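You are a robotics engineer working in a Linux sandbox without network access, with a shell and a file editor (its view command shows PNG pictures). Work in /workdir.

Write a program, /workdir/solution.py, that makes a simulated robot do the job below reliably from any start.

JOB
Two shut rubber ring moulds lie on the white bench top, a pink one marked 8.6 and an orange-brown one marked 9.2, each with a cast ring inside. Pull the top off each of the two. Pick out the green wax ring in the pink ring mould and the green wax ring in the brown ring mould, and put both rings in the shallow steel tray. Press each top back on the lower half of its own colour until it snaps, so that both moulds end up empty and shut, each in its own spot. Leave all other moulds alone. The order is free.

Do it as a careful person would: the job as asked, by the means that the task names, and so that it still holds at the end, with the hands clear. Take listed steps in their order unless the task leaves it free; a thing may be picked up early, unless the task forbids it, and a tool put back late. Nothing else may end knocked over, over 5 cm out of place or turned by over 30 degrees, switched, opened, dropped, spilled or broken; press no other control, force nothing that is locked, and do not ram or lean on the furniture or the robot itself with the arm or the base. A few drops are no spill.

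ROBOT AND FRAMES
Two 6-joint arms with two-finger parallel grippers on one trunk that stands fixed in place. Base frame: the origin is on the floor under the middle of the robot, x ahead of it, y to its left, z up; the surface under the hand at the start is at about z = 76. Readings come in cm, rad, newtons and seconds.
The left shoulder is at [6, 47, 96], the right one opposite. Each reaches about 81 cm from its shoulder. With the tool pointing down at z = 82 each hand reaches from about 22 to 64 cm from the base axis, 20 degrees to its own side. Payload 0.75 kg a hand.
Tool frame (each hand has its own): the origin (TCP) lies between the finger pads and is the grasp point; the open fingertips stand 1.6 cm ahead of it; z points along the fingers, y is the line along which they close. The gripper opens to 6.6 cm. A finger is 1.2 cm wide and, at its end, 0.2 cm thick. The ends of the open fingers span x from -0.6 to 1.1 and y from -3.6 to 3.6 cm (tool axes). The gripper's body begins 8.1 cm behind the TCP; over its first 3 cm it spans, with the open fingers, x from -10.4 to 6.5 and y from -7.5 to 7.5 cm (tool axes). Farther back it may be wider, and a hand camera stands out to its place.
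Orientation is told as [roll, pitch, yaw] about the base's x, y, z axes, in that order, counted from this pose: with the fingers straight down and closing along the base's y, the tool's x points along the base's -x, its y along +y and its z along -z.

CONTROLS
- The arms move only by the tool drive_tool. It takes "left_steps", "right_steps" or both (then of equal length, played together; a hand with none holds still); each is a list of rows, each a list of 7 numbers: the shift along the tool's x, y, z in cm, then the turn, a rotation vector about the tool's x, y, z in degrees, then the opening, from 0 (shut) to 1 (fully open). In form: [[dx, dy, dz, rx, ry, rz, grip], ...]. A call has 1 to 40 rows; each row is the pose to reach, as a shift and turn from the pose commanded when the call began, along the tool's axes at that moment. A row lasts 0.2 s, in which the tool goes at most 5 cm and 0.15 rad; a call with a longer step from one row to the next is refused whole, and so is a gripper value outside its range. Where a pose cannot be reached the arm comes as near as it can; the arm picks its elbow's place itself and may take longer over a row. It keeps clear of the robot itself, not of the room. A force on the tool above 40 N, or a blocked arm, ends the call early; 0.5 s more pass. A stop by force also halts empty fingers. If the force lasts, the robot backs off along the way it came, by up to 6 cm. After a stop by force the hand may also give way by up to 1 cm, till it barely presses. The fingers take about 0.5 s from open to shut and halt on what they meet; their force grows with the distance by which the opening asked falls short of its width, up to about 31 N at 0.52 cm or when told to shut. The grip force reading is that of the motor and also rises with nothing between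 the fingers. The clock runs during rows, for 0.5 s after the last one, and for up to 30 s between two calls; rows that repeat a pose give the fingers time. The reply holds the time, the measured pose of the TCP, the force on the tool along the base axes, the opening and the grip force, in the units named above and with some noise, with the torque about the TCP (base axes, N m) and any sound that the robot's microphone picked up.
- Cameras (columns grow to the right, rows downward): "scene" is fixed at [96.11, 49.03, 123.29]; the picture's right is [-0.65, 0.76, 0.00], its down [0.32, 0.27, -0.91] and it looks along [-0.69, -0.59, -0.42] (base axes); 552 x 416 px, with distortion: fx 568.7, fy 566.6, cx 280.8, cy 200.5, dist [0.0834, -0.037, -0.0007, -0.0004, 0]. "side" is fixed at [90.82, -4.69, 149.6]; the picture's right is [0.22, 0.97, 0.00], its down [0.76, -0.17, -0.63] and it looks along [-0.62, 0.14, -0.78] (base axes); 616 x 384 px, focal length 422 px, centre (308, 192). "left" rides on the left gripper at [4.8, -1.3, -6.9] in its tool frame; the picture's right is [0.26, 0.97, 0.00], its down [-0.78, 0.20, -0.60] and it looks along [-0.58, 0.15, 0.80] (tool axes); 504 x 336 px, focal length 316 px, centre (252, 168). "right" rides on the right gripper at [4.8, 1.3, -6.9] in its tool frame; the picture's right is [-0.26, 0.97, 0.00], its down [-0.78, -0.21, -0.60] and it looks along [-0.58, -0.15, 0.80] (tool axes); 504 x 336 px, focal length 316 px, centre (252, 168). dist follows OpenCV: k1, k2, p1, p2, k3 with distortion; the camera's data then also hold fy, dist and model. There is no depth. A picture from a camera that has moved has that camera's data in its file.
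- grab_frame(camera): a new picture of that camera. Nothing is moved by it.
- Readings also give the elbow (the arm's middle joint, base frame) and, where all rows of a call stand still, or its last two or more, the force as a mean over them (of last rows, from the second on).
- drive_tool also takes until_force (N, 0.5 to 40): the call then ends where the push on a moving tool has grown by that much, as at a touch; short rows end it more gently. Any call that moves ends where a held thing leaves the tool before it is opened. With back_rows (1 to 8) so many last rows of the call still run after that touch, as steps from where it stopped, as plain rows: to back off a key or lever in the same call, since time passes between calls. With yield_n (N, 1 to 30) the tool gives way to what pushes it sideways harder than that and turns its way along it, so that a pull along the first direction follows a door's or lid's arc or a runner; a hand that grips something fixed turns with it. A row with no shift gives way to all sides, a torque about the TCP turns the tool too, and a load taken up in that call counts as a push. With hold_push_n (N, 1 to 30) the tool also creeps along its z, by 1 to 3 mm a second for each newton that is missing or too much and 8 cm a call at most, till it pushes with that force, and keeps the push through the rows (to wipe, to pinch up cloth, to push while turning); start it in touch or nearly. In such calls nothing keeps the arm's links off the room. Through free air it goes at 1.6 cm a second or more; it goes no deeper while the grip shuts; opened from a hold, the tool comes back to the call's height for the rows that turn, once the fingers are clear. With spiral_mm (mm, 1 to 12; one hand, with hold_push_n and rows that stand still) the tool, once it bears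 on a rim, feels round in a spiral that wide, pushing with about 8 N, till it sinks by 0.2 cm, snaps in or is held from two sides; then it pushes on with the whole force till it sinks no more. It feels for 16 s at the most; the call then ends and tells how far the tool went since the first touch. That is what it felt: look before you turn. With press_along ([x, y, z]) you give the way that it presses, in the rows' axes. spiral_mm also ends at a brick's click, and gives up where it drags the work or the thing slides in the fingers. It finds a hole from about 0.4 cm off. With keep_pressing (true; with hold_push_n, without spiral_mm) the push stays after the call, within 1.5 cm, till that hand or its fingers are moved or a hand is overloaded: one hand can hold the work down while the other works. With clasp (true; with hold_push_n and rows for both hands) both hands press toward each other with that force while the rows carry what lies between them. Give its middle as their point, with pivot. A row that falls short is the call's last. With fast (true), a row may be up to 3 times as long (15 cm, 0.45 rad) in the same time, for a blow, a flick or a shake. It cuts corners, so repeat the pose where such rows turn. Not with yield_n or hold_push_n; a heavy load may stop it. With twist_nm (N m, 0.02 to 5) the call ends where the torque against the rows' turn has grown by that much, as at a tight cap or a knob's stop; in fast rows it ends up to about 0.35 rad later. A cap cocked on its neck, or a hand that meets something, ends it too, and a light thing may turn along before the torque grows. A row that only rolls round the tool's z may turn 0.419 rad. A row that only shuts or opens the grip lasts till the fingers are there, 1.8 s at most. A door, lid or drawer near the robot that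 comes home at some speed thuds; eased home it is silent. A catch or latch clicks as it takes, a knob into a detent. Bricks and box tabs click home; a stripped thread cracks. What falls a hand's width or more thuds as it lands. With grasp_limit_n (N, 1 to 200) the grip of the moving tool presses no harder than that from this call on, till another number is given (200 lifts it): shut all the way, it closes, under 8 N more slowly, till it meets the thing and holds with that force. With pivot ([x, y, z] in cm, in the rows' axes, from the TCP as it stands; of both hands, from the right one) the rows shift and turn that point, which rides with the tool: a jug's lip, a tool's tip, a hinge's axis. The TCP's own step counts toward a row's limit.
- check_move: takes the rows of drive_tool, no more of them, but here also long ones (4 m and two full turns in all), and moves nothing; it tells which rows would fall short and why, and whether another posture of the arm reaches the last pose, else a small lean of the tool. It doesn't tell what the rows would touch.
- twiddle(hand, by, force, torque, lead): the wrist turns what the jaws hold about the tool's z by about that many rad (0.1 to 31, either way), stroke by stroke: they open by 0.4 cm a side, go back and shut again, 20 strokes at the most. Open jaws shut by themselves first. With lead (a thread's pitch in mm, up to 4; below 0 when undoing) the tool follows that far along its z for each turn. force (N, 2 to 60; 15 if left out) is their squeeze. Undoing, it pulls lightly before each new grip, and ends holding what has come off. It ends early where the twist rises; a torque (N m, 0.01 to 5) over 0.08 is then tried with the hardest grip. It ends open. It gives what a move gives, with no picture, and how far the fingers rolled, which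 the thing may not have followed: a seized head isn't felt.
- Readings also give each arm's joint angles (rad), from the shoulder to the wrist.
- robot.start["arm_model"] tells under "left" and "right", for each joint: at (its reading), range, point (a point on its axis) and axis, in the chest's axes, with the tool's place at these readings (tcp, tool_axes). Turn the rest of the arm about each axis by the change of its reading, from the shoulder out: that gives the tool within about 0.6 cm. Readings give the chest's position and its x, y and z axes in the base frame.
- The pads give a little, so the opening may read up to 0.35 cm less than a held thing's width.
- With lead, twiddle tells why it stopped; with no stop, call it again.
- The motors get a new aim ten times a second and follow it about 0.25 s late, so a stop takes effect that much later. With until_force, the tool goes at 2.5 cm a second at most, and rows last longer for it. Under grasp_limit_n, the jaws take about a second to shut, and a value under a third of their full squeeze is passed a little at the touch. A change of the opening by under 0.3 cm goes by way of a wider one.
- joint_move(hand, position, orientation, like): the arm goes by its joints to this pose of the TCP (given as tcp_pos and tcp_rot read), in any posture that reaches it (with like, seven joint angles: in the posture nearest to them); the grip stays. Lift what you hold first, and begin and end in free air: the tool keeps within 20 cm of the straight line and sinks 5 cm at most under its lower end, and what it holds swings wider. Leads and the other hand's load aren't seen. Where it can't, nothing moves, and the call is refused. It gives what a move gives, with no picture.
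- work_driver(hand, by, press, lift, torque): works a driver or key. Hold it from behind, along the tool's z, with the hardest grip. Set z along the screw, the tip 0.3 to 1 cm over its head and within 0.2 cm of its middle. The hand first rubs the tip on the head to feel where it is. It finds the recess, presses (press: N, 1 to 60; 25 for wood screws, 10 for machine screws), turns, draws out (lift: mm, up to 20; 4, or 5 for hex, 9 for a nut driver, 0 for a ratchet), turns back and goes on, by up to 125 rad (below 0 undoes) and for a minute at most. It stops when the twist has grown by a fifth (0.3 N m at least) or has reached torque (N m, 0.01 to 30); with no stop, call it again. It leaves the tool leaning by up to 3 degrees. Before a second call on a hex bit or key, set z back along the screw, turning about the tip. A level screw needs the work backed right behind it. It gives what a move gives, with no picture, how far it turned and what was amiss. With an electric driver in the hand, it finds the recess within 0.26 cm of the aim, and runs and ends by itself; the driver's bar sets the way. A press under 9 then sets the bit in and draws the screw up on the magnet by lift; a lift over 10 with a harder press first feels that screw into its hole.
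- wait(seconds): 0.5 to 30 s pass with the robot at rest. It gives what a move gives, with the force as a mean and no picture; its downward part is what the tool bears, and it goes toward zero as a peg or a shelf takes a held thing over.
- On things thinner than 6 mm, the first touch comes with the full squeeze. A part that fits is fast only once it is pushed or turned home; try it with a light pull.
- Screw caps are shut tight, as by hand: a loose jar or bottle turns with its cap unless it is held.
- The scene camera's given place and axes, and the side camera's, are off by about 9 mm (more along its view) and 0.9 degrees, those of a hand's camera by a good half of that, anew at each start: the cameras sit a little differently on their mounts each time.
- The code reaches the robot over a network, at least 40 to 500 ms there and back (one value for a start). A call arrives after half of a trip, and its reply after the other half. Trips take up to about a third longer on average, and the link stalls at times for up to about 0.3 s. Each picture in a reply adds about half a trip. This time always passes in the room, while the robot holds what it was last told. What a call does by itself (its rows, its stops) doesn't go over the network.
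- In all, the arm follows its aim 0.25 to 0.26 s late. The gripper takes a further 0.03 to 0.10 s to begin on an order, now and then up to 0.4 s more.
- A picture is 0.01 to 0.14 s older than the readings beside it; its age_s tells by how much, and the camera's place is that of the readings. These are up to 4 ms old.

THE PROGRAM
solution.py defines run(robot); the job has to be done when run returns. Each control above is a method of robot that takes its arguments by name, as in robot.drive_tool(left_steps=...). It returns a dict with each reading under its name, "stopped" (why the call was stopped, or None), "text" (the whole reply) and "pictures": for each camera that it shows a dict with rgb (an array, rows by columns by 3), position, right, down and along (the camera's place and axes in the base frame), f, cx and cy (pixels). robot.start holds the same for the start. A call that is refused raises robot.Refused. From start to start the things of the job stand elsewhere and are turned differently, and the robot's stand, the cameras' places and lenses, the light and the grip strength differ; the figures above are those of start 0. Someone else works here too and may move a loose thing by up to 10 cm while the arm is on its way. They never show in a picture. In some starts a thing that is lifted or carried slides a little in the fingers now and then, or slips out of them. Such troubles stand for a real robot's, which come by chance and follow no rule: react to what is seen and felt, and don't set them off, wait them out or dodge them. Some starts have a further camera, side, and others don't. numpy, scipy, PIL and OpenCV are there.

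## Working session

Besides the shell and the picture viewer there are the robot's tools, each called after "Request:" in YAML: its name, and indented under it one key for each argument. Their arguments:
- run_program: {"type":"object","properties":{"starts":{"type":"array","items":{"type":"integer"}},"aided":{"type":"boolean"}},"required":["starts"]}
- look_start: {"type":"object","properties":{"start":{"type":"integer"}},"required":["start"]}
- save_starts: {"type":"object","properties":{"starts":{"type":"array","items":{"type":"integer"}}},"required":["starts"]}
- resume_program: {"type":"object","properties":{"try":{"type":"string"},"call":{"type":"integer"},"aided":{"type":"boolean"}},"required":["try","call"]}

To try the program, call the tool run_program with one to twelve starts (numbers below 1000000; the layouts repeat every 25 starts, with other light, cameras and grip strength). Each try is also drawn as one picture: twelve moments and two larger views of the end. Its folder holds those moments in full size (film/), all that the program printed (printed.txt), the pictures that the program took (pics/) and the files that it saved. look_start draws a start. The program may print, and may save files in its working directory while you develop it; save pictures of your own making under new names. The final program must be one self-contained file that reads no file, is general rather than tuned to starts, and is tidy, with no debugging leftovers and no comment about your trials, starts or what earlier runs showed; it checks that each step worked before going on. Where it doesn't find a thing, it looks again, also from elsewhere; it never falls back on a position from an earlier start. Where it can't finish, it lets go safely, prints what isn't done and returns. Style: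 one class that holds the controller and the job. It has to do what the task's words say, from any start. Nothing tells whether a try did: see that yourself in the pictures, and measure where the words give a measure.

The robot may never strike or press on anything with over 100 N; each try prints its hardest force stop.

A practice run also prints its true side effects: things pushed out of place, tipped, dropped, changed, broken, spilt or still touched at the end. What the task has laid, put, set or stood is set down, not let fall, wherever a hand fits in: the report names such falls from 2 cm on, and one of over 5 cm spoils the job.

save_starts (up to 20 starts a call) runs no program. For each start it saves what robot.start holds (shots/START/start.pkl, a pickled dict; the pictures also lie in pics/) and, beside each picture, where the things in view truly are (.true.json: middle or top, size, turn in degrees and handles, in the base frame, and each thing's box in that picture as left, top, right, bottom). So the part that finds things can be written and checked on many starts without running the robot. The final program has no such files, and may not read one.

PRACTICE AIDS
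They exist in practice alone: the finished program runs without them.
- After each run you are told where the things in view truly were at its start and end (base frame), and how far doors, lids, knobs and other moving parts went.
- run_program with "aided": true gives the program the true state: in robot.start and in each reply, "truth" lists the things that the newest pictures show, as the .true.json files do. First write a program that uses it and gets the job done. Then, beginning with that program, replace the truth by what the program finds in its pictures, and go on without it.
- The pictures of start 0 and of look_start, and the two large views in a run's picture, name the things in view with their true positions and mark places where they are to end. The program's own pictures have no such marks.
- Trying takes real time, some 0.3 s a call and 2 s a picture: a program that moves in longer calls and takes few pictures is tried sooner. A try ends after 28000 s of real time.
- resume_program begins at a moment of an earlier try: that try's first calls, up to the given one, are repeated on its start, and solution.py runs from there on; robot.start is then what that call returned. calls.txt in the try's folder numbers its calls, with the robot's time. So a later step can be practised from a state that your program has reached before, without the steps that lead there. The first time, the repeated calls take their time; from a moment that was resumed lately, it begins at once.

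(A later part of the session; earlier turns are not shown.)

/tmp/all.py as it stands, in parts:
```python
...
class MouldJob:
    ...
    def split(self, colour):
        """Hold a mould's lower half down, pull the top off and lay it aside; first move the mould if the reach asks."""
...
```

Request:
run_program:
  starts: [0,1,6,7,9,13,14,102]
  aided: true

```text
start 0: the program ran to its end; ended at 450 s after 295 calls; force stops 0; side effects: none; picture: runs/022_start0/film.png
truly, at the start (base frame, cm): ring mould middle [40.0, 14.0, 77.0], turned -90.0 degrees; steel ring tray top [56.7, -0.2, 76.3], turned 174.0 degrees; ring mould middle [40.0, 0.0, 77.0], turned 0.0 degrees; mould top middle [40.0, 0.0, 78.5], turned 0.0 degrees; mould top middle [40.0, 14.0, 78.5], turned -90.0 degrees; bench scale tare button middle [53.4, -22.5, 77.9], slid to -0.0 (shut 0.0, open 0.2); talc tin lid middle [54.5, 20.0, 77.8], turned -90.0 degrees; steel ring tray middle [56.7, -0.2, 76.8], turned 174.0 degrees; talc tin middle [54.5, 20.0, 77.1], turned -90.0 degrees; bench scale middle [62.0, -17.0, 76.9], turned -90.0 degrees; rubber stamp middle [54.0, -34.0, 79.6], turned -84.0 degrees; wax offcut middle [65.2, 9.7, 76.4], turned -50.0 degrees; wax offcut middle [68.1, 22.9, 76.7], turned -80.0 degrees
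truly, at the end (base frame, cm): ring mould middle [40.0, 14.0, 77.0], turned -89.0 degrees; wax ring middle [59.9, -2.3, 76.7], turned -131.0 degrees; steel ring tray top [56.7, -0.2, 76.3], turned 174.0 degrees; ring mould middle [40.1, 0.1, 77.0], turned -1.0 degrees; wax ring middle [52.6, -3.5, 77.4], turned -157.0 degrees; rubber stamp middle [54.0, -34.0, 79.6], turned -84.0 degrees; mould top middle [40.0, 14.0, 78.5], turned -90.0 degrees; bench scale tare button middle [53.4, -22.5, 77.9], slid to -0.0 (shut 0.0, open 0.2); talc tin lid middle [54.5, 20.0, 77.8], turned -90.0 degrees; talc tin middle [54.5, 20.0, 77.1], turned -90.0 degrees; ink pad middle [57.0, -48.0, 76.8], turned -90.0 degrees; bench scale middle [62.0, -17.0, 76.9], turned -90.0 degrees; mould top middle [40.1, 0.1, 78.5], turned -1.0 degrees; batch card middle [69.0, -36.0, 76.0], its own corners [[64.4, -29.7, 76.0], [65.1, -42.7, 76.0], [73.6, -42.3, 76.0], [72.9, -29.3, 76.0]], 100% lying open; talc pouch middle [32.4, 70.4, 77.8]; wax offcut middle [68.1, 22.9, 76.7], turned -80.0 degrees
truly, parts that move: bench scale tare button slides from 0 (shut) to 2 (open) mm: -0 at the start, -0 to -0 on the way, -0 at the end
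DROP
DROP
DROP

start 1: the program ran to its end; ended at 345 s after 224 calls; force stops 0; side effects: none; picture: runs/022_start1/film.png
truly, at the start (base frame, cm): ring mould middle [40.0, 14.0, 77.0], turned -90.0 degrees; steel ring tray top [51.9, 3.2, 76.3], turned 88.0 degrees; ring mould middle [40.0, 0.0, 77.0], turned 0.0 degrees; wax ring middle [40.0, 1.1, 77.6], turned 0.0 degrees; mould top middle [40.0, 0.0, 78.5], turned 0.0 degrees; mould top middle [40.0, 14.0, 78.5], turned -90.0 degrees; steel ring tray middle [51.9, 3.2, 76.8], turned 88.0 degrees; bench scale tare button middle [53.4, -22.5, 77.9], slid to -0.0 (shut 0.0, open 0.2); talc tin lid middle [54.5, 20.0, 77.8], turned -90.0 degrees; talc tin middle [54.5, 20.0, 77.1], turned -90.0 degrees; power switch middle [49.5, 47.2, 96.4], turned to 90.0 degrees (shut 0.0, open 90.0); bench scale middle [62.0, -17.0, 76.9], turned -90.0 degrees; rubber stamp middle [54.0, -34.0, 79.6], turned -84.0 degrees; wax offcut middle [65.2, 9.7, 76.4], turned -50.0 degrees
truly, at the end (base frame, cm): ring mould middle [40.0, 13.9, 77.0], turned -90.0 degrees; wax ring middle [52.9, 5.4, 76.7], turned -131.0 degrees; steel ring tray top [51.9, 3.2, 76.3], turned 88.0 degrees; ring mould middle [40.0, 0.0, 77.0], turned 0.0 degrees; wax ring middle [51.9, 0.6, 76.7], turned -15.0 degrees; rubber stamp middle [54.0, -34.0, 79.6], turned -84.0 degrees; mould top middle [40.0, 13.9, 78.5], turned -90.0 degrees; bench scale tare button middle [53.4, -22.5, 77.9], slid to -0.0 (shut 0.0, open 0.2); talc tin lid middle [54.5, 20.0, 77.8], turned -90.0 degrees; talc tin middle [54.5, 20.0, 77.1], turned -90.0 degrees; ink pad middle [57.0, -48.0, 76.8], turned -90.0 degrees; bench scale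 middle [62.0, -17.0, 76.9], turned -90.0 degrees; mould top middle [40.0, 0.0, 78.5], turned 0.0 degrees; batch card middle [69.0, -36.0, 76.0], its own corners [[64.4, -29.7, 76.0], [65.1, -42.7, 76.0], [73.6, -42.3, 76.0], [72.9, -29.3, 76.0]], 100% lying open; steel ring tray middle [51.9, 3.2, 76.8], turned 88.0 degrees; scrap wax tub middle [70.0, 21.0, 78.7], turned -95.0 degrees
truly, parts that move: bench scale tare button slides from 0 (shut) to 2 (open) mm: -0 at the start, -0 to -0 on the way, -0 at the end; power switch turns from 0 (shut) to 90 (open) degrees: 90 at the start, 90 to 90 on the way, 90 at the end

start 6: the program ran to its end; ended at 494 s after 307 calls; force stops 0; side effects: none; picture: runs/022_start6/film.png
truly, at the start (base frame, cm): ring mould middle [40.0, 9.0, 77.0], turned -90.0 degrees; steel ring tray top [52.6, -2.2, 76.3], turned 85.0 degrees; ring mould middle [40.0, -5.0, 77.0], turned 0.0 degrees; mould top middle [40.0, 9.0, 78.5], turned -90.0 degrees; mould top middle [40.0, -5.0, 78.5], turned 0.0 degrees; emergency stop middle [50.5, 41.3, 105.7], slid to 0.0 (shut 0.0, open 0.7); power switch middle [49.5, 42.2, 96.4], turned to 90.0 degrees (shut 0.0, open 90.0); talc tin lid middle [54.5, 15.0, 77.8], turned -90.0 degrees; talc tin middle [54.5, 15.0, 77.1], turned -90.0 degrees; steel ring tray middle [52.6, -2.2, 76.8], turned 85.0 degrees; zero key middle [54.3, 46.3, 96.3], slid to -0.0 (shut 0.0, open 0.2); bench scale tare button middle [53.4, -27.5, 77.9], slid to -0.0 (shut 0.0, open 0.2); wax offcut middle [65.2, 4.7, 76.4], turned -50.0 degrees
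truly, at the end (base frame, cm): ring mould middle [40.1, 9.1, 77.0], turned -90.0 degrees; wax ring middle [53.6, -0.1, 76.7], turned -136.0 degrees; steel ring tray top [52.6, -2.2, 76.3], turned 85.0 degrees; ring mould middle [40.0, -4.7, 77.0], turned 1.0 degrees; wax ring middle [51.9, -5.6, 76.7], turned -18.0 degrees; power switch middle [49.5, 42.2, 96.4], turned to 90.0 degrees (shut 0.0, open 90.0); emergency stop middle [50.5, 41.3, 105.7], slid to 0.0 (shut 0.0, open 0.7); rubber stamp middle [54.0, -39.0, 79.6], turned -84.0 degrees; bench scale tare button middle [53.4, -27.5, 77.9], slid to -0.0 (shut 0.0, open 0.2); mould top middle [40.1, 9.1, 78.5], turned -90.0 degrees; talc tin lid middle [54.5, 15.0, 77.8], turned -90.0 degrees; talc tin middle [54.5, 15.0, 77.1], turned -90.0 degrees; ink pad middle [57.0, -53.0, 76.8], turned -90.0 degrees; mould top middle [40.0, -4.7, 78.5], turned 1.0 degrees; bench scale middle [62.0, -22.0, 76.9], turned -90.0 degrees; talc pouch middle [32.4, 65.4, 77.8]
truly, parts that move: emergency stop slides from 0 (shut) to 7 (open) mm: 0 at the start, 0 to 0 on the way, 0 at the end; power switch turns from 0 (shut) to 90 (open) degrees: 90 at the start, 90 to 90 on the way, 90 at the end; zero key slides from 0 (shut) to 2 (open) mm: -0 at the start, -0 to -0 on the way, -0 at the end; bench scale tare button slides from 0 (shut) to 2 (open) mm: -0 at the start, -0 to -0 on the way, -0 at the end
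DROP
DROP
DROP

start 7: the program ran to its end; ended at 450 s after 277 calls; force stops 0; side effects: cooling mould was pushed out of place; picture: runs/022_start7/film.png
truly, at the start (base frame, cm): ring mould middle [40.0, 14.0, 77.0], turned -90.0 degrees; wax ring middle [41.1, 14.0, 77.6], turned -90.0 degrees; steel ring tray top [52.7, 2.9, 76.3], turned 68.0 degrees; ring mould middle [40.0, 0.0, 77.0], turned 0.0 degrees; mould top middle [40.0, 14.0, 78.5], turned -90.0 degrees; talc tin lid middle [54.5, 20.0, 77.8], turned -90.0 degrees; mould top middle [40.0, 0.0, 78.5], turned 0.0 degrees; talc tin middle [54.5, 20.0, 77.1], turned -90.0 degrees; steel ring tray middle [52.7, 2.9, 76.8], turned 68.0 degrees; bench scale tare button middle [53.4, -22.5, 77.9], slid to -0.0 (shut 0.0, open 0.2); wax offcut middle [65.2, 9.7, 76.4], turned -50.0 degrees; wax offcut middle [68.1, 22.9, 76.7], turned -80.0 degrees; scrap wax tub middle [70.0, 21.0, 78.7], turned -95.0 degrees; wax offcut middle [70.2, 18.9, 76.7], turned -120.0 degrees; bench scale middle [62.0, -17.0, 76.9], turned -90.0 degrees; rubber stamp middle [54.0, -34.0, 79.6], turned -84.0 degrees
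truly, at the end (base frame, cm): ring mould middle [39.8, 13.4, 77.0], turned -45.0 degrees; wax ring middle [52.9, -0.9, 76.7], turned -135.0 degrees; steel ring tray top [52.7, 2.9, 76.3], turned 68.0 degrees; ring mould middle [40.0, -0.2, 77.0], turned 1.0 degrees; wax ring middle [52.8, 6.1, 76.7], turned 80.0 degrees; mould top middle [38.2, 16.0, 78.4], turned -46.0 degrees; rubber stamp middle [54.0, -34.0, 79.6], turned -84.0 degrees; bench scale tare button middle [53.4, -22.5, 77.9], slid to -0.0 (shut 0.0, open 0.2); talc tin lid middle [54.5, 20.0, 77.8], turned -90.0 degrees; talc tin middle [54.5, 20.0, 77.1], turned -90.0 degrees; ink pad middle [57.0, -48.0, 76.8], turned -90.0 degrees; bench scale middle [62.0, -17.0, 76.9], turned -90.0 degrees; mould top middle [40.0, -0.2, 78.5], turned 0.0 degrees; batch card middle [69.0, -36.0, 76.0], its own corners [[64.4, -29.7, 76.0], [65.1, -42.7, 76.0], [73.6, -42.3, 76.0], [72.9, -29.3, 76.0]], 100% lying open; talc pouch middle [32.4, 70.4, 77.8]; wax offcut middle [68.1, 22.9, 76.7], turned -80.0 degrees
truly, parts that move: bench scale tare button slides from 0 (shut) to 2 (open) mm: -0 at the start, -0 to -0 on the way, -0 at the end
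DROP
the halves of the pink mould are not to be seen
the halves of the pink mould are not to be seen
the pink mould's lower part is not seen where it was
the halves of the pink mould are not to be seen
Not done: the pink mould is not empty, shut and in its spot.

start 9: the program ran to its end; ended at 548 s after 337 calls; force stops 0; side effects: none; picture: runs/022_start9/film.png
truly, at the start (base frame, cm): ring mould middle [40.0, 9.0, 77.0], turned -90.0 degrees; steel ring tray top [53.2, 0.5, 76.3], turned -5.0 degrees; ring mould middle [40.0, -5.0, 77.0], turned 0.0 degrees; power switch middle [49.5, 42.2, 96.4], turned to 90.0 degrees (shut 0.0, open 90.0); mould top middle [40.0, 9.0, 78.5], turned -90.0 degrees; mould top middle [40.0, -5.0, 78.5], turned 0.0 degrees; talc tin lid middle [54.5, 15.0, 77.8], turned -90.0 degrees; zero key middle [54.3, 46.3, 96.3], slid to -0.0 (shut 0.0, open 0.2); talc tin middle [54.5, 15.0, 77.1], turned -90.0 degrees; steel ring tray middle [53.2, 0.5, 76.8], turned -5.0 degrees; third program key middle [57.8, 51.1, 93.6], slid to -0.0 (shut 0.0, open 0.2); wax offcut middle [68.1, 17.9, 76.7], turned -80.0 degrees; scrap wax tub middle [70.0, 16.0, 78.7], turned -95.0 degrees; bench scale tare button middle [53.4, -27.5, 77.9], slid to -0.0 (shut 0.0, open 0.2); wax offcut middle [65.2, 4.7, 76.4], turned -50.0 degrees; wax offcut middle [70.2, 13.9, 76.7], turned -120.0 degrees
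truly, at the end (base frame, cm): ring mould middle [40.1, 9.1, 77.0], turned -89.0 degrees; wax ring middle [57.1, -0.7, 76.7], turned -130.0 degrees; steel ring tray top [53.2, 0.5, 76.3], turned -5.0 degrees; ring mould middle [40.0, -4.8, 77.0], turned 1.0 degrees; wax ring middle [51.0, 1.9, 76.7], turned -43.0 degrees; rubber stamp middle [54.0, -39.0, 79.6], turned -84.0 degrees; bench scale tare button middle [53.4, -27.5, 77.9], slid to -0.0 (shut 0.0, open 0.2); mould top middle [40.1, 9.1, 78.5], turned -89.0 degrees; talc tin lid middle [54.5, 15.0, 77.8], turned -90.0 degrees; talc tin middle [54.5, 15.0, 77.1], turned -90.0 degrees; ink pad middle [57.0, -53.0, 76.8], turned -90.0 degrees; mould top middle [40.0, -4.8, 78.5], turned 1.0 degrees; bench scale middle [62.0, -22.0, 76.9], turned -90.0 degrees; talc pouch middle [32.4, 65.4, 77.8]; batch card middle [69.0, -41.0, 76.0], its own corners [[64.4, -34.7, 76.0], [65.1, -47.7, 76.0], [73.6, -47.3, 76.0], [72.9, -34.3, 76.0]], 100% lying open; wax offcut middle [68.1, 17.9, 76.7], turned -80.0 degrees
truly, parts that move: power switch turns from 0 (shut) to 90 (open) degrees: 90 at the start, 90 to 90 on the way, 90 at the end; zero key slides from 0 (shut) to 2 (open) mm: -0 at the start, -0 to -0 on the way, -0 at the end; third program key slides from 0 (shut) to 2 (open) mm: -0 at the start, -0 to -0 on the way, -0 at the end; bench scale tare button slides from 0 (shut) to 2 (open) mm: -0 at the start, -0 to -0 on the way, -0 at the end
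DROP
DROP
the left hand has missed the mould
the left hand has missed the mould

start 13: the program ran to its end; ended at 501 s after 322 calls; force stops 0; side effects: none; picture: runs/022_start13/film.png
truly, at the start (base frame, cm): ring mould middle [40.0, 14.0, 77.0], turned -90.0 degrees; steel ring tray top [53.2, 2.3, 76.3], turned 71.0 degrees; ring mould middle [40.0, 0.0, 77.0], turned 0.0 degrees; talc tin lid middle [54.5, 20.0, 77.8], turned -90.0 degrees; talc tin middle [54.5, 20.0, 77.1], turned -90.0 degrees; mould top middle [40.0, 14.0, 78.5], turned -90.0 degrees; mould top middle [40.0, 0.0, 78.5], turned 0.0 degrees; scrap wax tub middle [70.0, 21.0, 78.7], turned -95.0 degrees; wax offcut middle [72.3, 23.3, 76.7], turned 80.0 degrees; wax offcut middle [65.2, 9.7, 76.4], turned -50.0 degrees; steel ring tray middle [53.2, 2.3, 76.8], turned 71.0 degrees; bench scale tare button middle [53.4, -22.5, 77.9], slid to -0.0 (shut 0.0, open 0.2); mould top middle [64.4, 63.7, 78.6], turned -79.0 degrees; ring mould middle [64.4, 63.7, 77.0], turned -79.0 degrees; talc pouch middle [32.4, 70.4, 77.8]
truly, at the end (base frame, cm): ring mould middle [40.0, 14.0, 77.0], turned -90.0 degrees; wax ring middle [54.4, 4.2, 76.7], turned -160.0 degrees; steel ring tray top [53.2, 2.3, 76.3], turned 71.0 degrees; ring mould middle [39.8, 0.1, 77.0], turned 0.0 degrees; wax ring middle [52.2, 0.0, 76.7], turned -15.0 degrees; rubber stamp middle [54.0, -34.0, 79.6], turned -84.0 degrees; mould top middle [40.0, 14.0, 78.5], turned -90.0 degrees; bench scale tare button middle [53.4, -22.5, 77.9], slid to -0.0 (shut 0.0, open 0.2); talc tin lid middle [54.5, 20.0, 77.8], turned -90.0 degrees; talc tin middle [54.5, 20.0, 77.1], turned -90.0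 degrees; ink pad middle [57.0, -48.0, 76.8], turned -90.0 degrees; bench scale middle [62.0, -17.0, 76.9], turned -90.0 degrees; mould top middle [39.8, 0.1, 78.5], turned 0.0 degrees; batch card middle [69.0, -36.0, 76.0], its own corners [[64.4, -29.7, 76.0], [65.1, -42.7, 76.0], [73.6, -42.3, 76.0], [72.9, -29.3, 76.0]], 100% lying open; talc pouch middle [32.4, 70.4, 77.8]; steel ring tray middle [53.2, 2.3, 76.8], turned 71.0 degrees
truly, parts that move: bench scale tare button slides from 0 (shut) to 2 (open) mm: -0 at the start, -0 to -0 on the way, -0 at the end
DROP
DROP
DROP

start 14: the program ran to its end; ended at 575 s after 298 calls; force stops 0; side effects: none; picture: runs/022_start14/film.png
truly, at the start (base frame, cm): ring mould middle [45.0, 9.0, 77.0], turned -90.0 degrees; steel ring tray top [55.8, -0.8, 76.3], turned 90.0 degrees; ring mould middle [45.0, -5.0, 77.0], turned 0.0 degrees; wax ring middle [45.0, -3.9, 77.6], turned 0.0 degrees; mould top middle [45.0, 9.0, 78.5], turned -90.0 degrees; talc tin lid middle [59.5, 15.0, 77.8], turned -90.0 degrees; mould top middle [45.0, -5.0, 78.5], turned 0.0 degrees; talc tin middle [59.5, 15.0, 77.1], turned -90.0 degrees; emergency stop middle [55.5, 41.3, 105.7], slid to 0.0 (shut 0.0, open 0.7); steel ring tray middle [55.8, -0.8, 76.8], turned 90.0 degrees; wax offcut middle [70.2, 4.7, 76.4], turned -50.0 degrees; scrap wax tub middle [75.0, 16.0, 78.7], turned -95.0 degrees
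truly, at the end (base frame, cm): ring mould middle [45.1, 9.0, 77.0], turned -91.0 degrees; wax ring middle [55.9, 0.7, 76.7], turned -163.0 degrees; steel ring tray top [55.8, -0.8, 76.3], turned 90.0 degrees; ring mould middle [45.0, -4.9, 77.0], turned 1.0 degrees; wax ring middle [56.5, -2.8, 76.7], turned -50.0 degrees; emergency stop middle [55.5, 41.3, 105.7], slid to 0.0 (shut 0.0, open 0.7); rubber stamp middle [59.0, -39.0, 79.6], turned -84.0 degrees; bench scale tare button middle [58.4, -27.5, 77.9], slid to -0.0 (shut 0.0, open 0.2); mould top middle [45.1, 9.0, 78.5], turned -90.0 degrees; mould top middle [45.0, -4.9, 78.5], turned 1.0 degrees; talc tin lid middle [59.5, 15.0, 77.8], turned -90.0 degrees; talc pouch middle [37.4, 65.4, 77.8]; talc tin middle [59.5, 15.0, 77.1], turned -90.0 degrees; ink pad middle [62.0, -53.0, 76.8], turned -90.0 degrees; bench scale middle [67.0, -22.0, 76.9], turned -90.0 degrees; steel ring tray middle [55.8, -0.8, 76.8], turned 90.0 degrees
truly, parts that move: emergency stop slides from 0 (shut) to 7 (open) mm: 0 at the start, 0 to 0 on the way, 0 at the end; bench scale tare button slides from 0 (shut) to 2 (open) mm: -0 at the start, -0 to -0 on the way, -0 at the end; top unit drawer slides from 0 (shut) to 370 (open) mm: -0 at the start, -0 to -0 on the way, -0 at the end; power switch turns from 0 (shut) to 90 (open) degrees: 90 at the start, 90 to 90 on the way, 90 at the end
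DROP
DROP
DROP

start 102: the program ran to its end; ended at 434 s after 262 calls; force stops 0; side effects: none; picture: runs/022_start102/film.png
truly, at the start (base frame, cm): ring mould middle [40.0, 14.0, 77.0], turned -90.0 degrees; steel ring tray top [53.5, 4.0, 76.3], turned -92.0 degrees; ring mould middle [40.0, 0.0, 77.0], turned 0.0 degrees; emergency stop middle [50.5, 46.3, 105.7], slid to 0.0 (shut 0.0, open 0.7); power switch middle [49.5, 47.2, 96.4], turned to 90.0 degrees (shut 0.0, open 90.0); mould top middle [40.0, 14.0, 78.5], turned -90.0 degrees; mould top middle [40.0, 0.0, 78.5], turned 0.0 degrees; talc tin lid middle [54.5, 20.0, 77.8], turned -90.0 degrees; talc tin middle [54.5, 20.0, 77.1], turned -90.0 degrees; bench scale tare button middle [53.4, -22.5, 77.9], slid to -0.0 (shut 0.0, open 0.2); steel ring tray middle [53.5, 4.0, 76.8], turned -92.0 degrees
truly, at the end (base frame, cm): ring mould middle [39.9, 14.0, 77.0], turned -90.0 degrees; wax ring middle [52.6, 7.0, 76.7], turned -158.0 degrees; steel ring tray top [53.5, 4.0, 76.3], turned -92.0 degrees; ring mould middle [40.1, 0.0, 77.0], turned 0.0 degrees; wax ring middle [53.7, 3.0, 76.7], turned -42.0 degrees; power switch middle [49.5, 47.2, 96.4], turned to 90.0 degrees (shut 0.0, open 90.0); emergency stop middle [50.5, 46.3, 105.7], slid to 0.0 (shut 0.0, open 0.7); rubber stamp middle [54.0, -34.0, 79.6], turned -84.0 degrees; mould top middle [39.9, 14.0, 78.5], turned -90.0 degrees; bench scale tare button middle [53.4, -22.5, 77.9], slid to -0.0 (shut 0.0, open 0.2); talc tin lid middle [54.5, 20.0, 77.8], turned -90.0 degrees; talc tin middle [54.5, 20.0, 77.1], turned -90.0 degrees; ink pad middle [57.0, -48.0, 76.8], turned -90.0 degrees;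 bench scale middle [62.0, -17.0, 76.9], turned -90.0 degrees; mould top middle [40.1, 0.0, 78.5], turned 0.0 degrees; batch card middle [69.0, -36.0, 76.0], its own corners [[64.4, -29.7, 76.0], [65.1, -42.7, 76.0], [73.6, -42.3, 76.0], [72.9, -29.3, 76.0]], 100% lying open
truly, parts that move: emergency stop slides from 0 (shut) to 7 (open) mm: 0 at the start, 0 to 0 on the way, 0 at the end; power switch turns from 0 (shut) to 90 (open) degrees: 90 at the start, 90 to 90 on the way, 90 at the end; bench scale tare button slides from 0 (shut) to 2 (open) mm: -0 at the start, -0 to -0 on the way, -0 at the end
DROP
DROP
```

```bash
cd /workdir; cat > dev/dr.py <<'EOF'
import sys,glob,re
for d in sorted(glob.glob(f'/workdir/runs/{sys.argv[1]}*'),key=lambda d:int(re.findall(r'start(\d+)',d)[0])):
    print('==',d.split('/')[-1],end=' '); L=open(d+'/log.txt').read().split('\n')
    for i,l in enumerate(L):
        w=l.split()
        if not w: continue
        if w[0]=='STEP': print(w[1][0]+':'+w[2],end=' ')
        elif w[0]=='NOTE':
            j=i-1; T=[]
            while L[j].startswith('      T'): T.append(re.sub(r' z \[.*','',L[j][8:])); j-=1
            print('\n  DROP',w[2][7:],'; '.join(t for t in T if 'tray' not in t),end='\n     ')
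        elif w[0]=='TROUBLE' and 'DROP' not in l: print('\n  !!',' '.join(w[1:])[:70],end='\n     ')
        elif w[0]=='heap': print(re.sub(r'\s+',' ',re.sub(r'(\.\d)\d',r'\1',l)),end=' ')
        elif w[0]=='stock': print('whole',end=' ')
        elif 'Error' in w[0]: print('\nCRASH '+l)
    print()
EOF
python3 dev/dr.py 022
```

```text
== 022_start0 b:split b:move_ring 
  DROP move_ring/carry wax ring [39.7, 1.3, 77.6] yaw 1.0 tilt 4; wax ring [39.6, 1.3, 78.3] yaw 0.0 tilt 4; ring mould [39.7, 0.2, 77.0] yaw 0.0 tilt 0
     heap [40.3 0.2 75.9] h90.5 t0.1 [32.5 2.5 76.3] h90.5 t1.8 [0.9 0.4 1.4 ] 537 664 b:move_ring 
  DROP move_ring/carry wax ring [52.6, -3.5, 77.4] yaw -157.0 tilt 16; wax ring [39.7, 1.1, 80.7] yaw 0.0 tilt 4
     heap [40.1 0.2 76.0] h90.5 t0.1 [32.5 2.4 76.3] h90.3 t2.1 [0.8 0.4 1.4] 538 544 b:shut p:split p:split p:move_ring p:shut 
  DROP shut/press/set_down/carry mould top [39.5, 14.5, 78.5] yaw -78.0 tilt 0; ring mould [39.5, 14.5, 77.0] yaw -77.0 tilt 0; mould top [37.8, 15.6, 79.5] yaw -44.0 tilt 1
     whole p:secure whole whole 
== 022_start1 b:split b:move_ring b:shut p:split p:split p:move_ring p:shut whole whole 
== 022_start6 b:split 
  DROP split/set_down/carry mould top [35.6, -2.8, 77.7] yaw -2.0 tilt 24; mould top [40.0, -2.5, 79.9] yaw 0.0 tilt 2
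     heap [39.8 -5.0 76.0] h90.2 t0.0 [35.7 -2.7 77.0] h88.7 t19.0 [0.9 0.6 1.5] 153 244 b:unpile b:move_ring 
  DROP move_ring/carry wax ring [42.2, -4.2, 78.2] yaw -4.0 tilt 4; wax ring [40.1, -4.1, 79.3] yaw -1.0 tilt 3
     heap [39.9 -5.1 75.9] h88.5 t0.0 [31.8 -2.9 76.2] h87.3 t1.3 [1.0 0.4 1.2] 413 498 b:move_ring b:shut p:split p:split p:move_ring p:shut 
  DROP shut/press mould top [40.0, 9.0, 78.5] yaw -46.0 tilt 0; ring mould [40.0, 9.0, 77.0] yaw -46.0 tilt 0; mould top [40.0, 8.9, 78.5] yaw -46.0 tilt 0; ring mould [40.0, 8.9, 77.0] yaw -46.0 tilt 0
     whole p:secure whole whole 
== 022_start7 b:split b:move_ring b:shut p:split p:split p:move_ring p:shut 
  DROP shut mould top [38.2, 16.0, 78.4] yaw -46.0 tilt 47
     heap [39.9 13.7 76.0] h45.3 t0.0 [38.4 16.1 77.6] h44.8 t2.2 [1.0 0.8 1.2 ] 142 176 heap [39.9 13.7 76.0] h45.5 t0.0 [38.3 16.7 77.3] h52.1 t37.1 [1.2 0.5 0.8] 224 253 heap [39.9 13.7 76.0] h45.5 t0.0 [38.1 16.1 77.6] h34.0 t10.5 [0.8 0.9 1.3] 194 232 
  !! take_stock the halves of the pink mould are not to be seen
     whole heap [39.9 13.7 76.0] h45.4 t0.0 [38.3 16.1 77.6] h44.4 t6.3 [0.9 0.8 1.1] 141 180 heap [39.9 13.7 76.1 ] h45.4 t0.0 [38.3 16.7 77.5] h52.2 t36.6 [1.2 0.5 0.8] 221 246 heap [39.9 13.7 76.0] h45.5 t0.0 [38.1 15.9 77.8] h38.3 t19.8 [0.8 1.0 1.2] 183 221 
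  !! inspect the halves of the pink mould are not to be seen
     p:shut 
  !! shut the pink mould's lower part is not seen where it was
     heap [39.9 13.7 76.0] h45.3 t0.0 [38.3 16.1 77.8 ] h44.4 t6.9 [0.9 0.8 1.1] 140 176 heap [39.9 13.7 76.0] h45.5 t0.0 [38.3 16.7 77.3] h52.3 t37.2 [1.2 0.5 0.8] 222 250 heap [39.9 13.7 76.0] h45.5 t0.0 [38.0 15.9 77.8 ] h38.0 t19.3 [0.8 1.0 1.2] 190 229 
  !! take_stock the halves of the pink mould are not to be seen
     
== 022_start9 b:split 
  DROP split mould top [39.8, -5.0, 78.9] yaw 0.0 tilt 3; ring mould [39.8, -5.1, 77.0] yaw 0.0 tilt 1; mould top [39.8, -5.0, 78.8] yaw 0.0 tilt 3; ring mould [39.8, -5.1, 77.1] yaw 0.0 tilt 1
     whole b:split b:move_ring b:shut p:split p:split p:move_ring p:shut 
  DROP shut/carry mould top [38.3, 11.9, 78.1] yaw -44.0 tilt 36; mould top [35.9, 16.3, 79.4] yaw -46.0 tilt 0
     heap [40.2 9.1 76.1 ] h45.6 t0.0 [38.4 11.7 77.7] h44.8 t14.0 [0.9 0.5 1.3] 235 279 p:unpile 
  !! unpile the left hand has missed the mould
     heap [40.2 9.0 76.0] h45.6 t0.0 [38.2 11.9 77.7] h44.7 t14.4 [0.9 0.5 1.3] 247 289 p:unpile 
  !! unpile the left hand has missed the mould
     heap [40.2 9.0 76.0] h46.2 t0.0 [37.6 13.3 77.1] h39.2 t18.3 [0.9 0.0 1.6 ] 145 148 p:unpile p:shut whole whole 
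== 022_start13 b:split 
  DROP split mould top [39.9, -0.1, 78.6] yaw 0.0 tilt 2; ring mould [39.9, -0.2, 77.0] yaw 0.0 tilt 0; mould top [39.9, -0.2, 78.5] yaw 0.0 tilt 0; ring mould [39.9, -0.2, 77.0] yaw 0.0 tilt 0
     whole b:split b:move_ring b:shut 
  DROP shut/press mould top [39.7, 0.2, 78.5] yaw 0.0 tilt 0; ring mould [39.7, 0.2, 77.0] yaw 1.0 tilt 0; mould top [39.7, 0.0, 78.6] yaw 0.0 tilt 1; ring mould [39.8, 0.0, 77.0] yaw 1.0 tilt 0
     whole b:secure b:secure p:split 
  DROP split/relocate/set_down/carry mould top [39.9, 14.1, 78.5] yaw -90.0 tilt 0; ring mould [39.9, 14.1, 77.0] yaw -90.0 tilt 0; mould top [40.0, 13.9, 78.5] yaw -90.0 tilt 0; ring mould [40.0, 13.9, 77.0] yaw -90.0 tilt 0
     whole p:split p:split p:move_ring p:shut whole whole 
== 022_start14 b:split b:split b:move_ring b:shut 
  DROP shut/carry mould top [35.9, -10.7, 76.8] yaw 31.0 tilt 0; mould top [35.7, -10.6, 76.8] yaw 30.0 tilt 0
     heap [41.8 -4.7 76.1 ] h119.3 t0.0 [ 36.2 -10.7 76.2] h121.5 t5.0 [1.0 0.4 1.3] 452 466 b:shut p:split p:split p:move_ring p:shut 
  DROP shut/carry mould top [37.9, 16.2, 76.8] yaw -44.0 tilt 0; mould top [37.9, 16.3, 76.8] yaw -45.0 tilt 0
     heap [42.5 8.4 76.0] h45.0 t0.0 [38.2 15.8 76.1] h45.5 t2.5 [ 0.9 -0.0 1.4] 439 448 p:shut 
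  DROP shut mould top [42.2, 8.7, 78.7] yaw -44.0 tilt 0
     whole p:secure whole whole 
== 022_start102 b:split b:move_ring 
  DROP move_ring/carry wax ring [53.7, 3.0, 76.7] yaw -42.0 tilt 4; wax ring [39.7, 0.7, 79.7] yaw 0.0 tilt 6
     heap [39.2 -0.5 76.0] h89.9 t0.1 [31.3 1.9 76.2] h88.8 t1.7 [0.9 0.4 1.5] 522 524 b:shut p:split p:split p:move_ring p:shut 
  DROP shut/press mould top [39.6, 13.8, 78.5] yaw -45.0 tilt 0; ring mould [39.6, 13.8, 77.0] yaw -45.0 tilt 0; mould top [39.8, 13.7, 78.5] yaw -45.0 tilt 1; ring mould [39.8, 13.7, 77.0] yaw -45.0 tilt 0
     whole p:secure whole whole 
```

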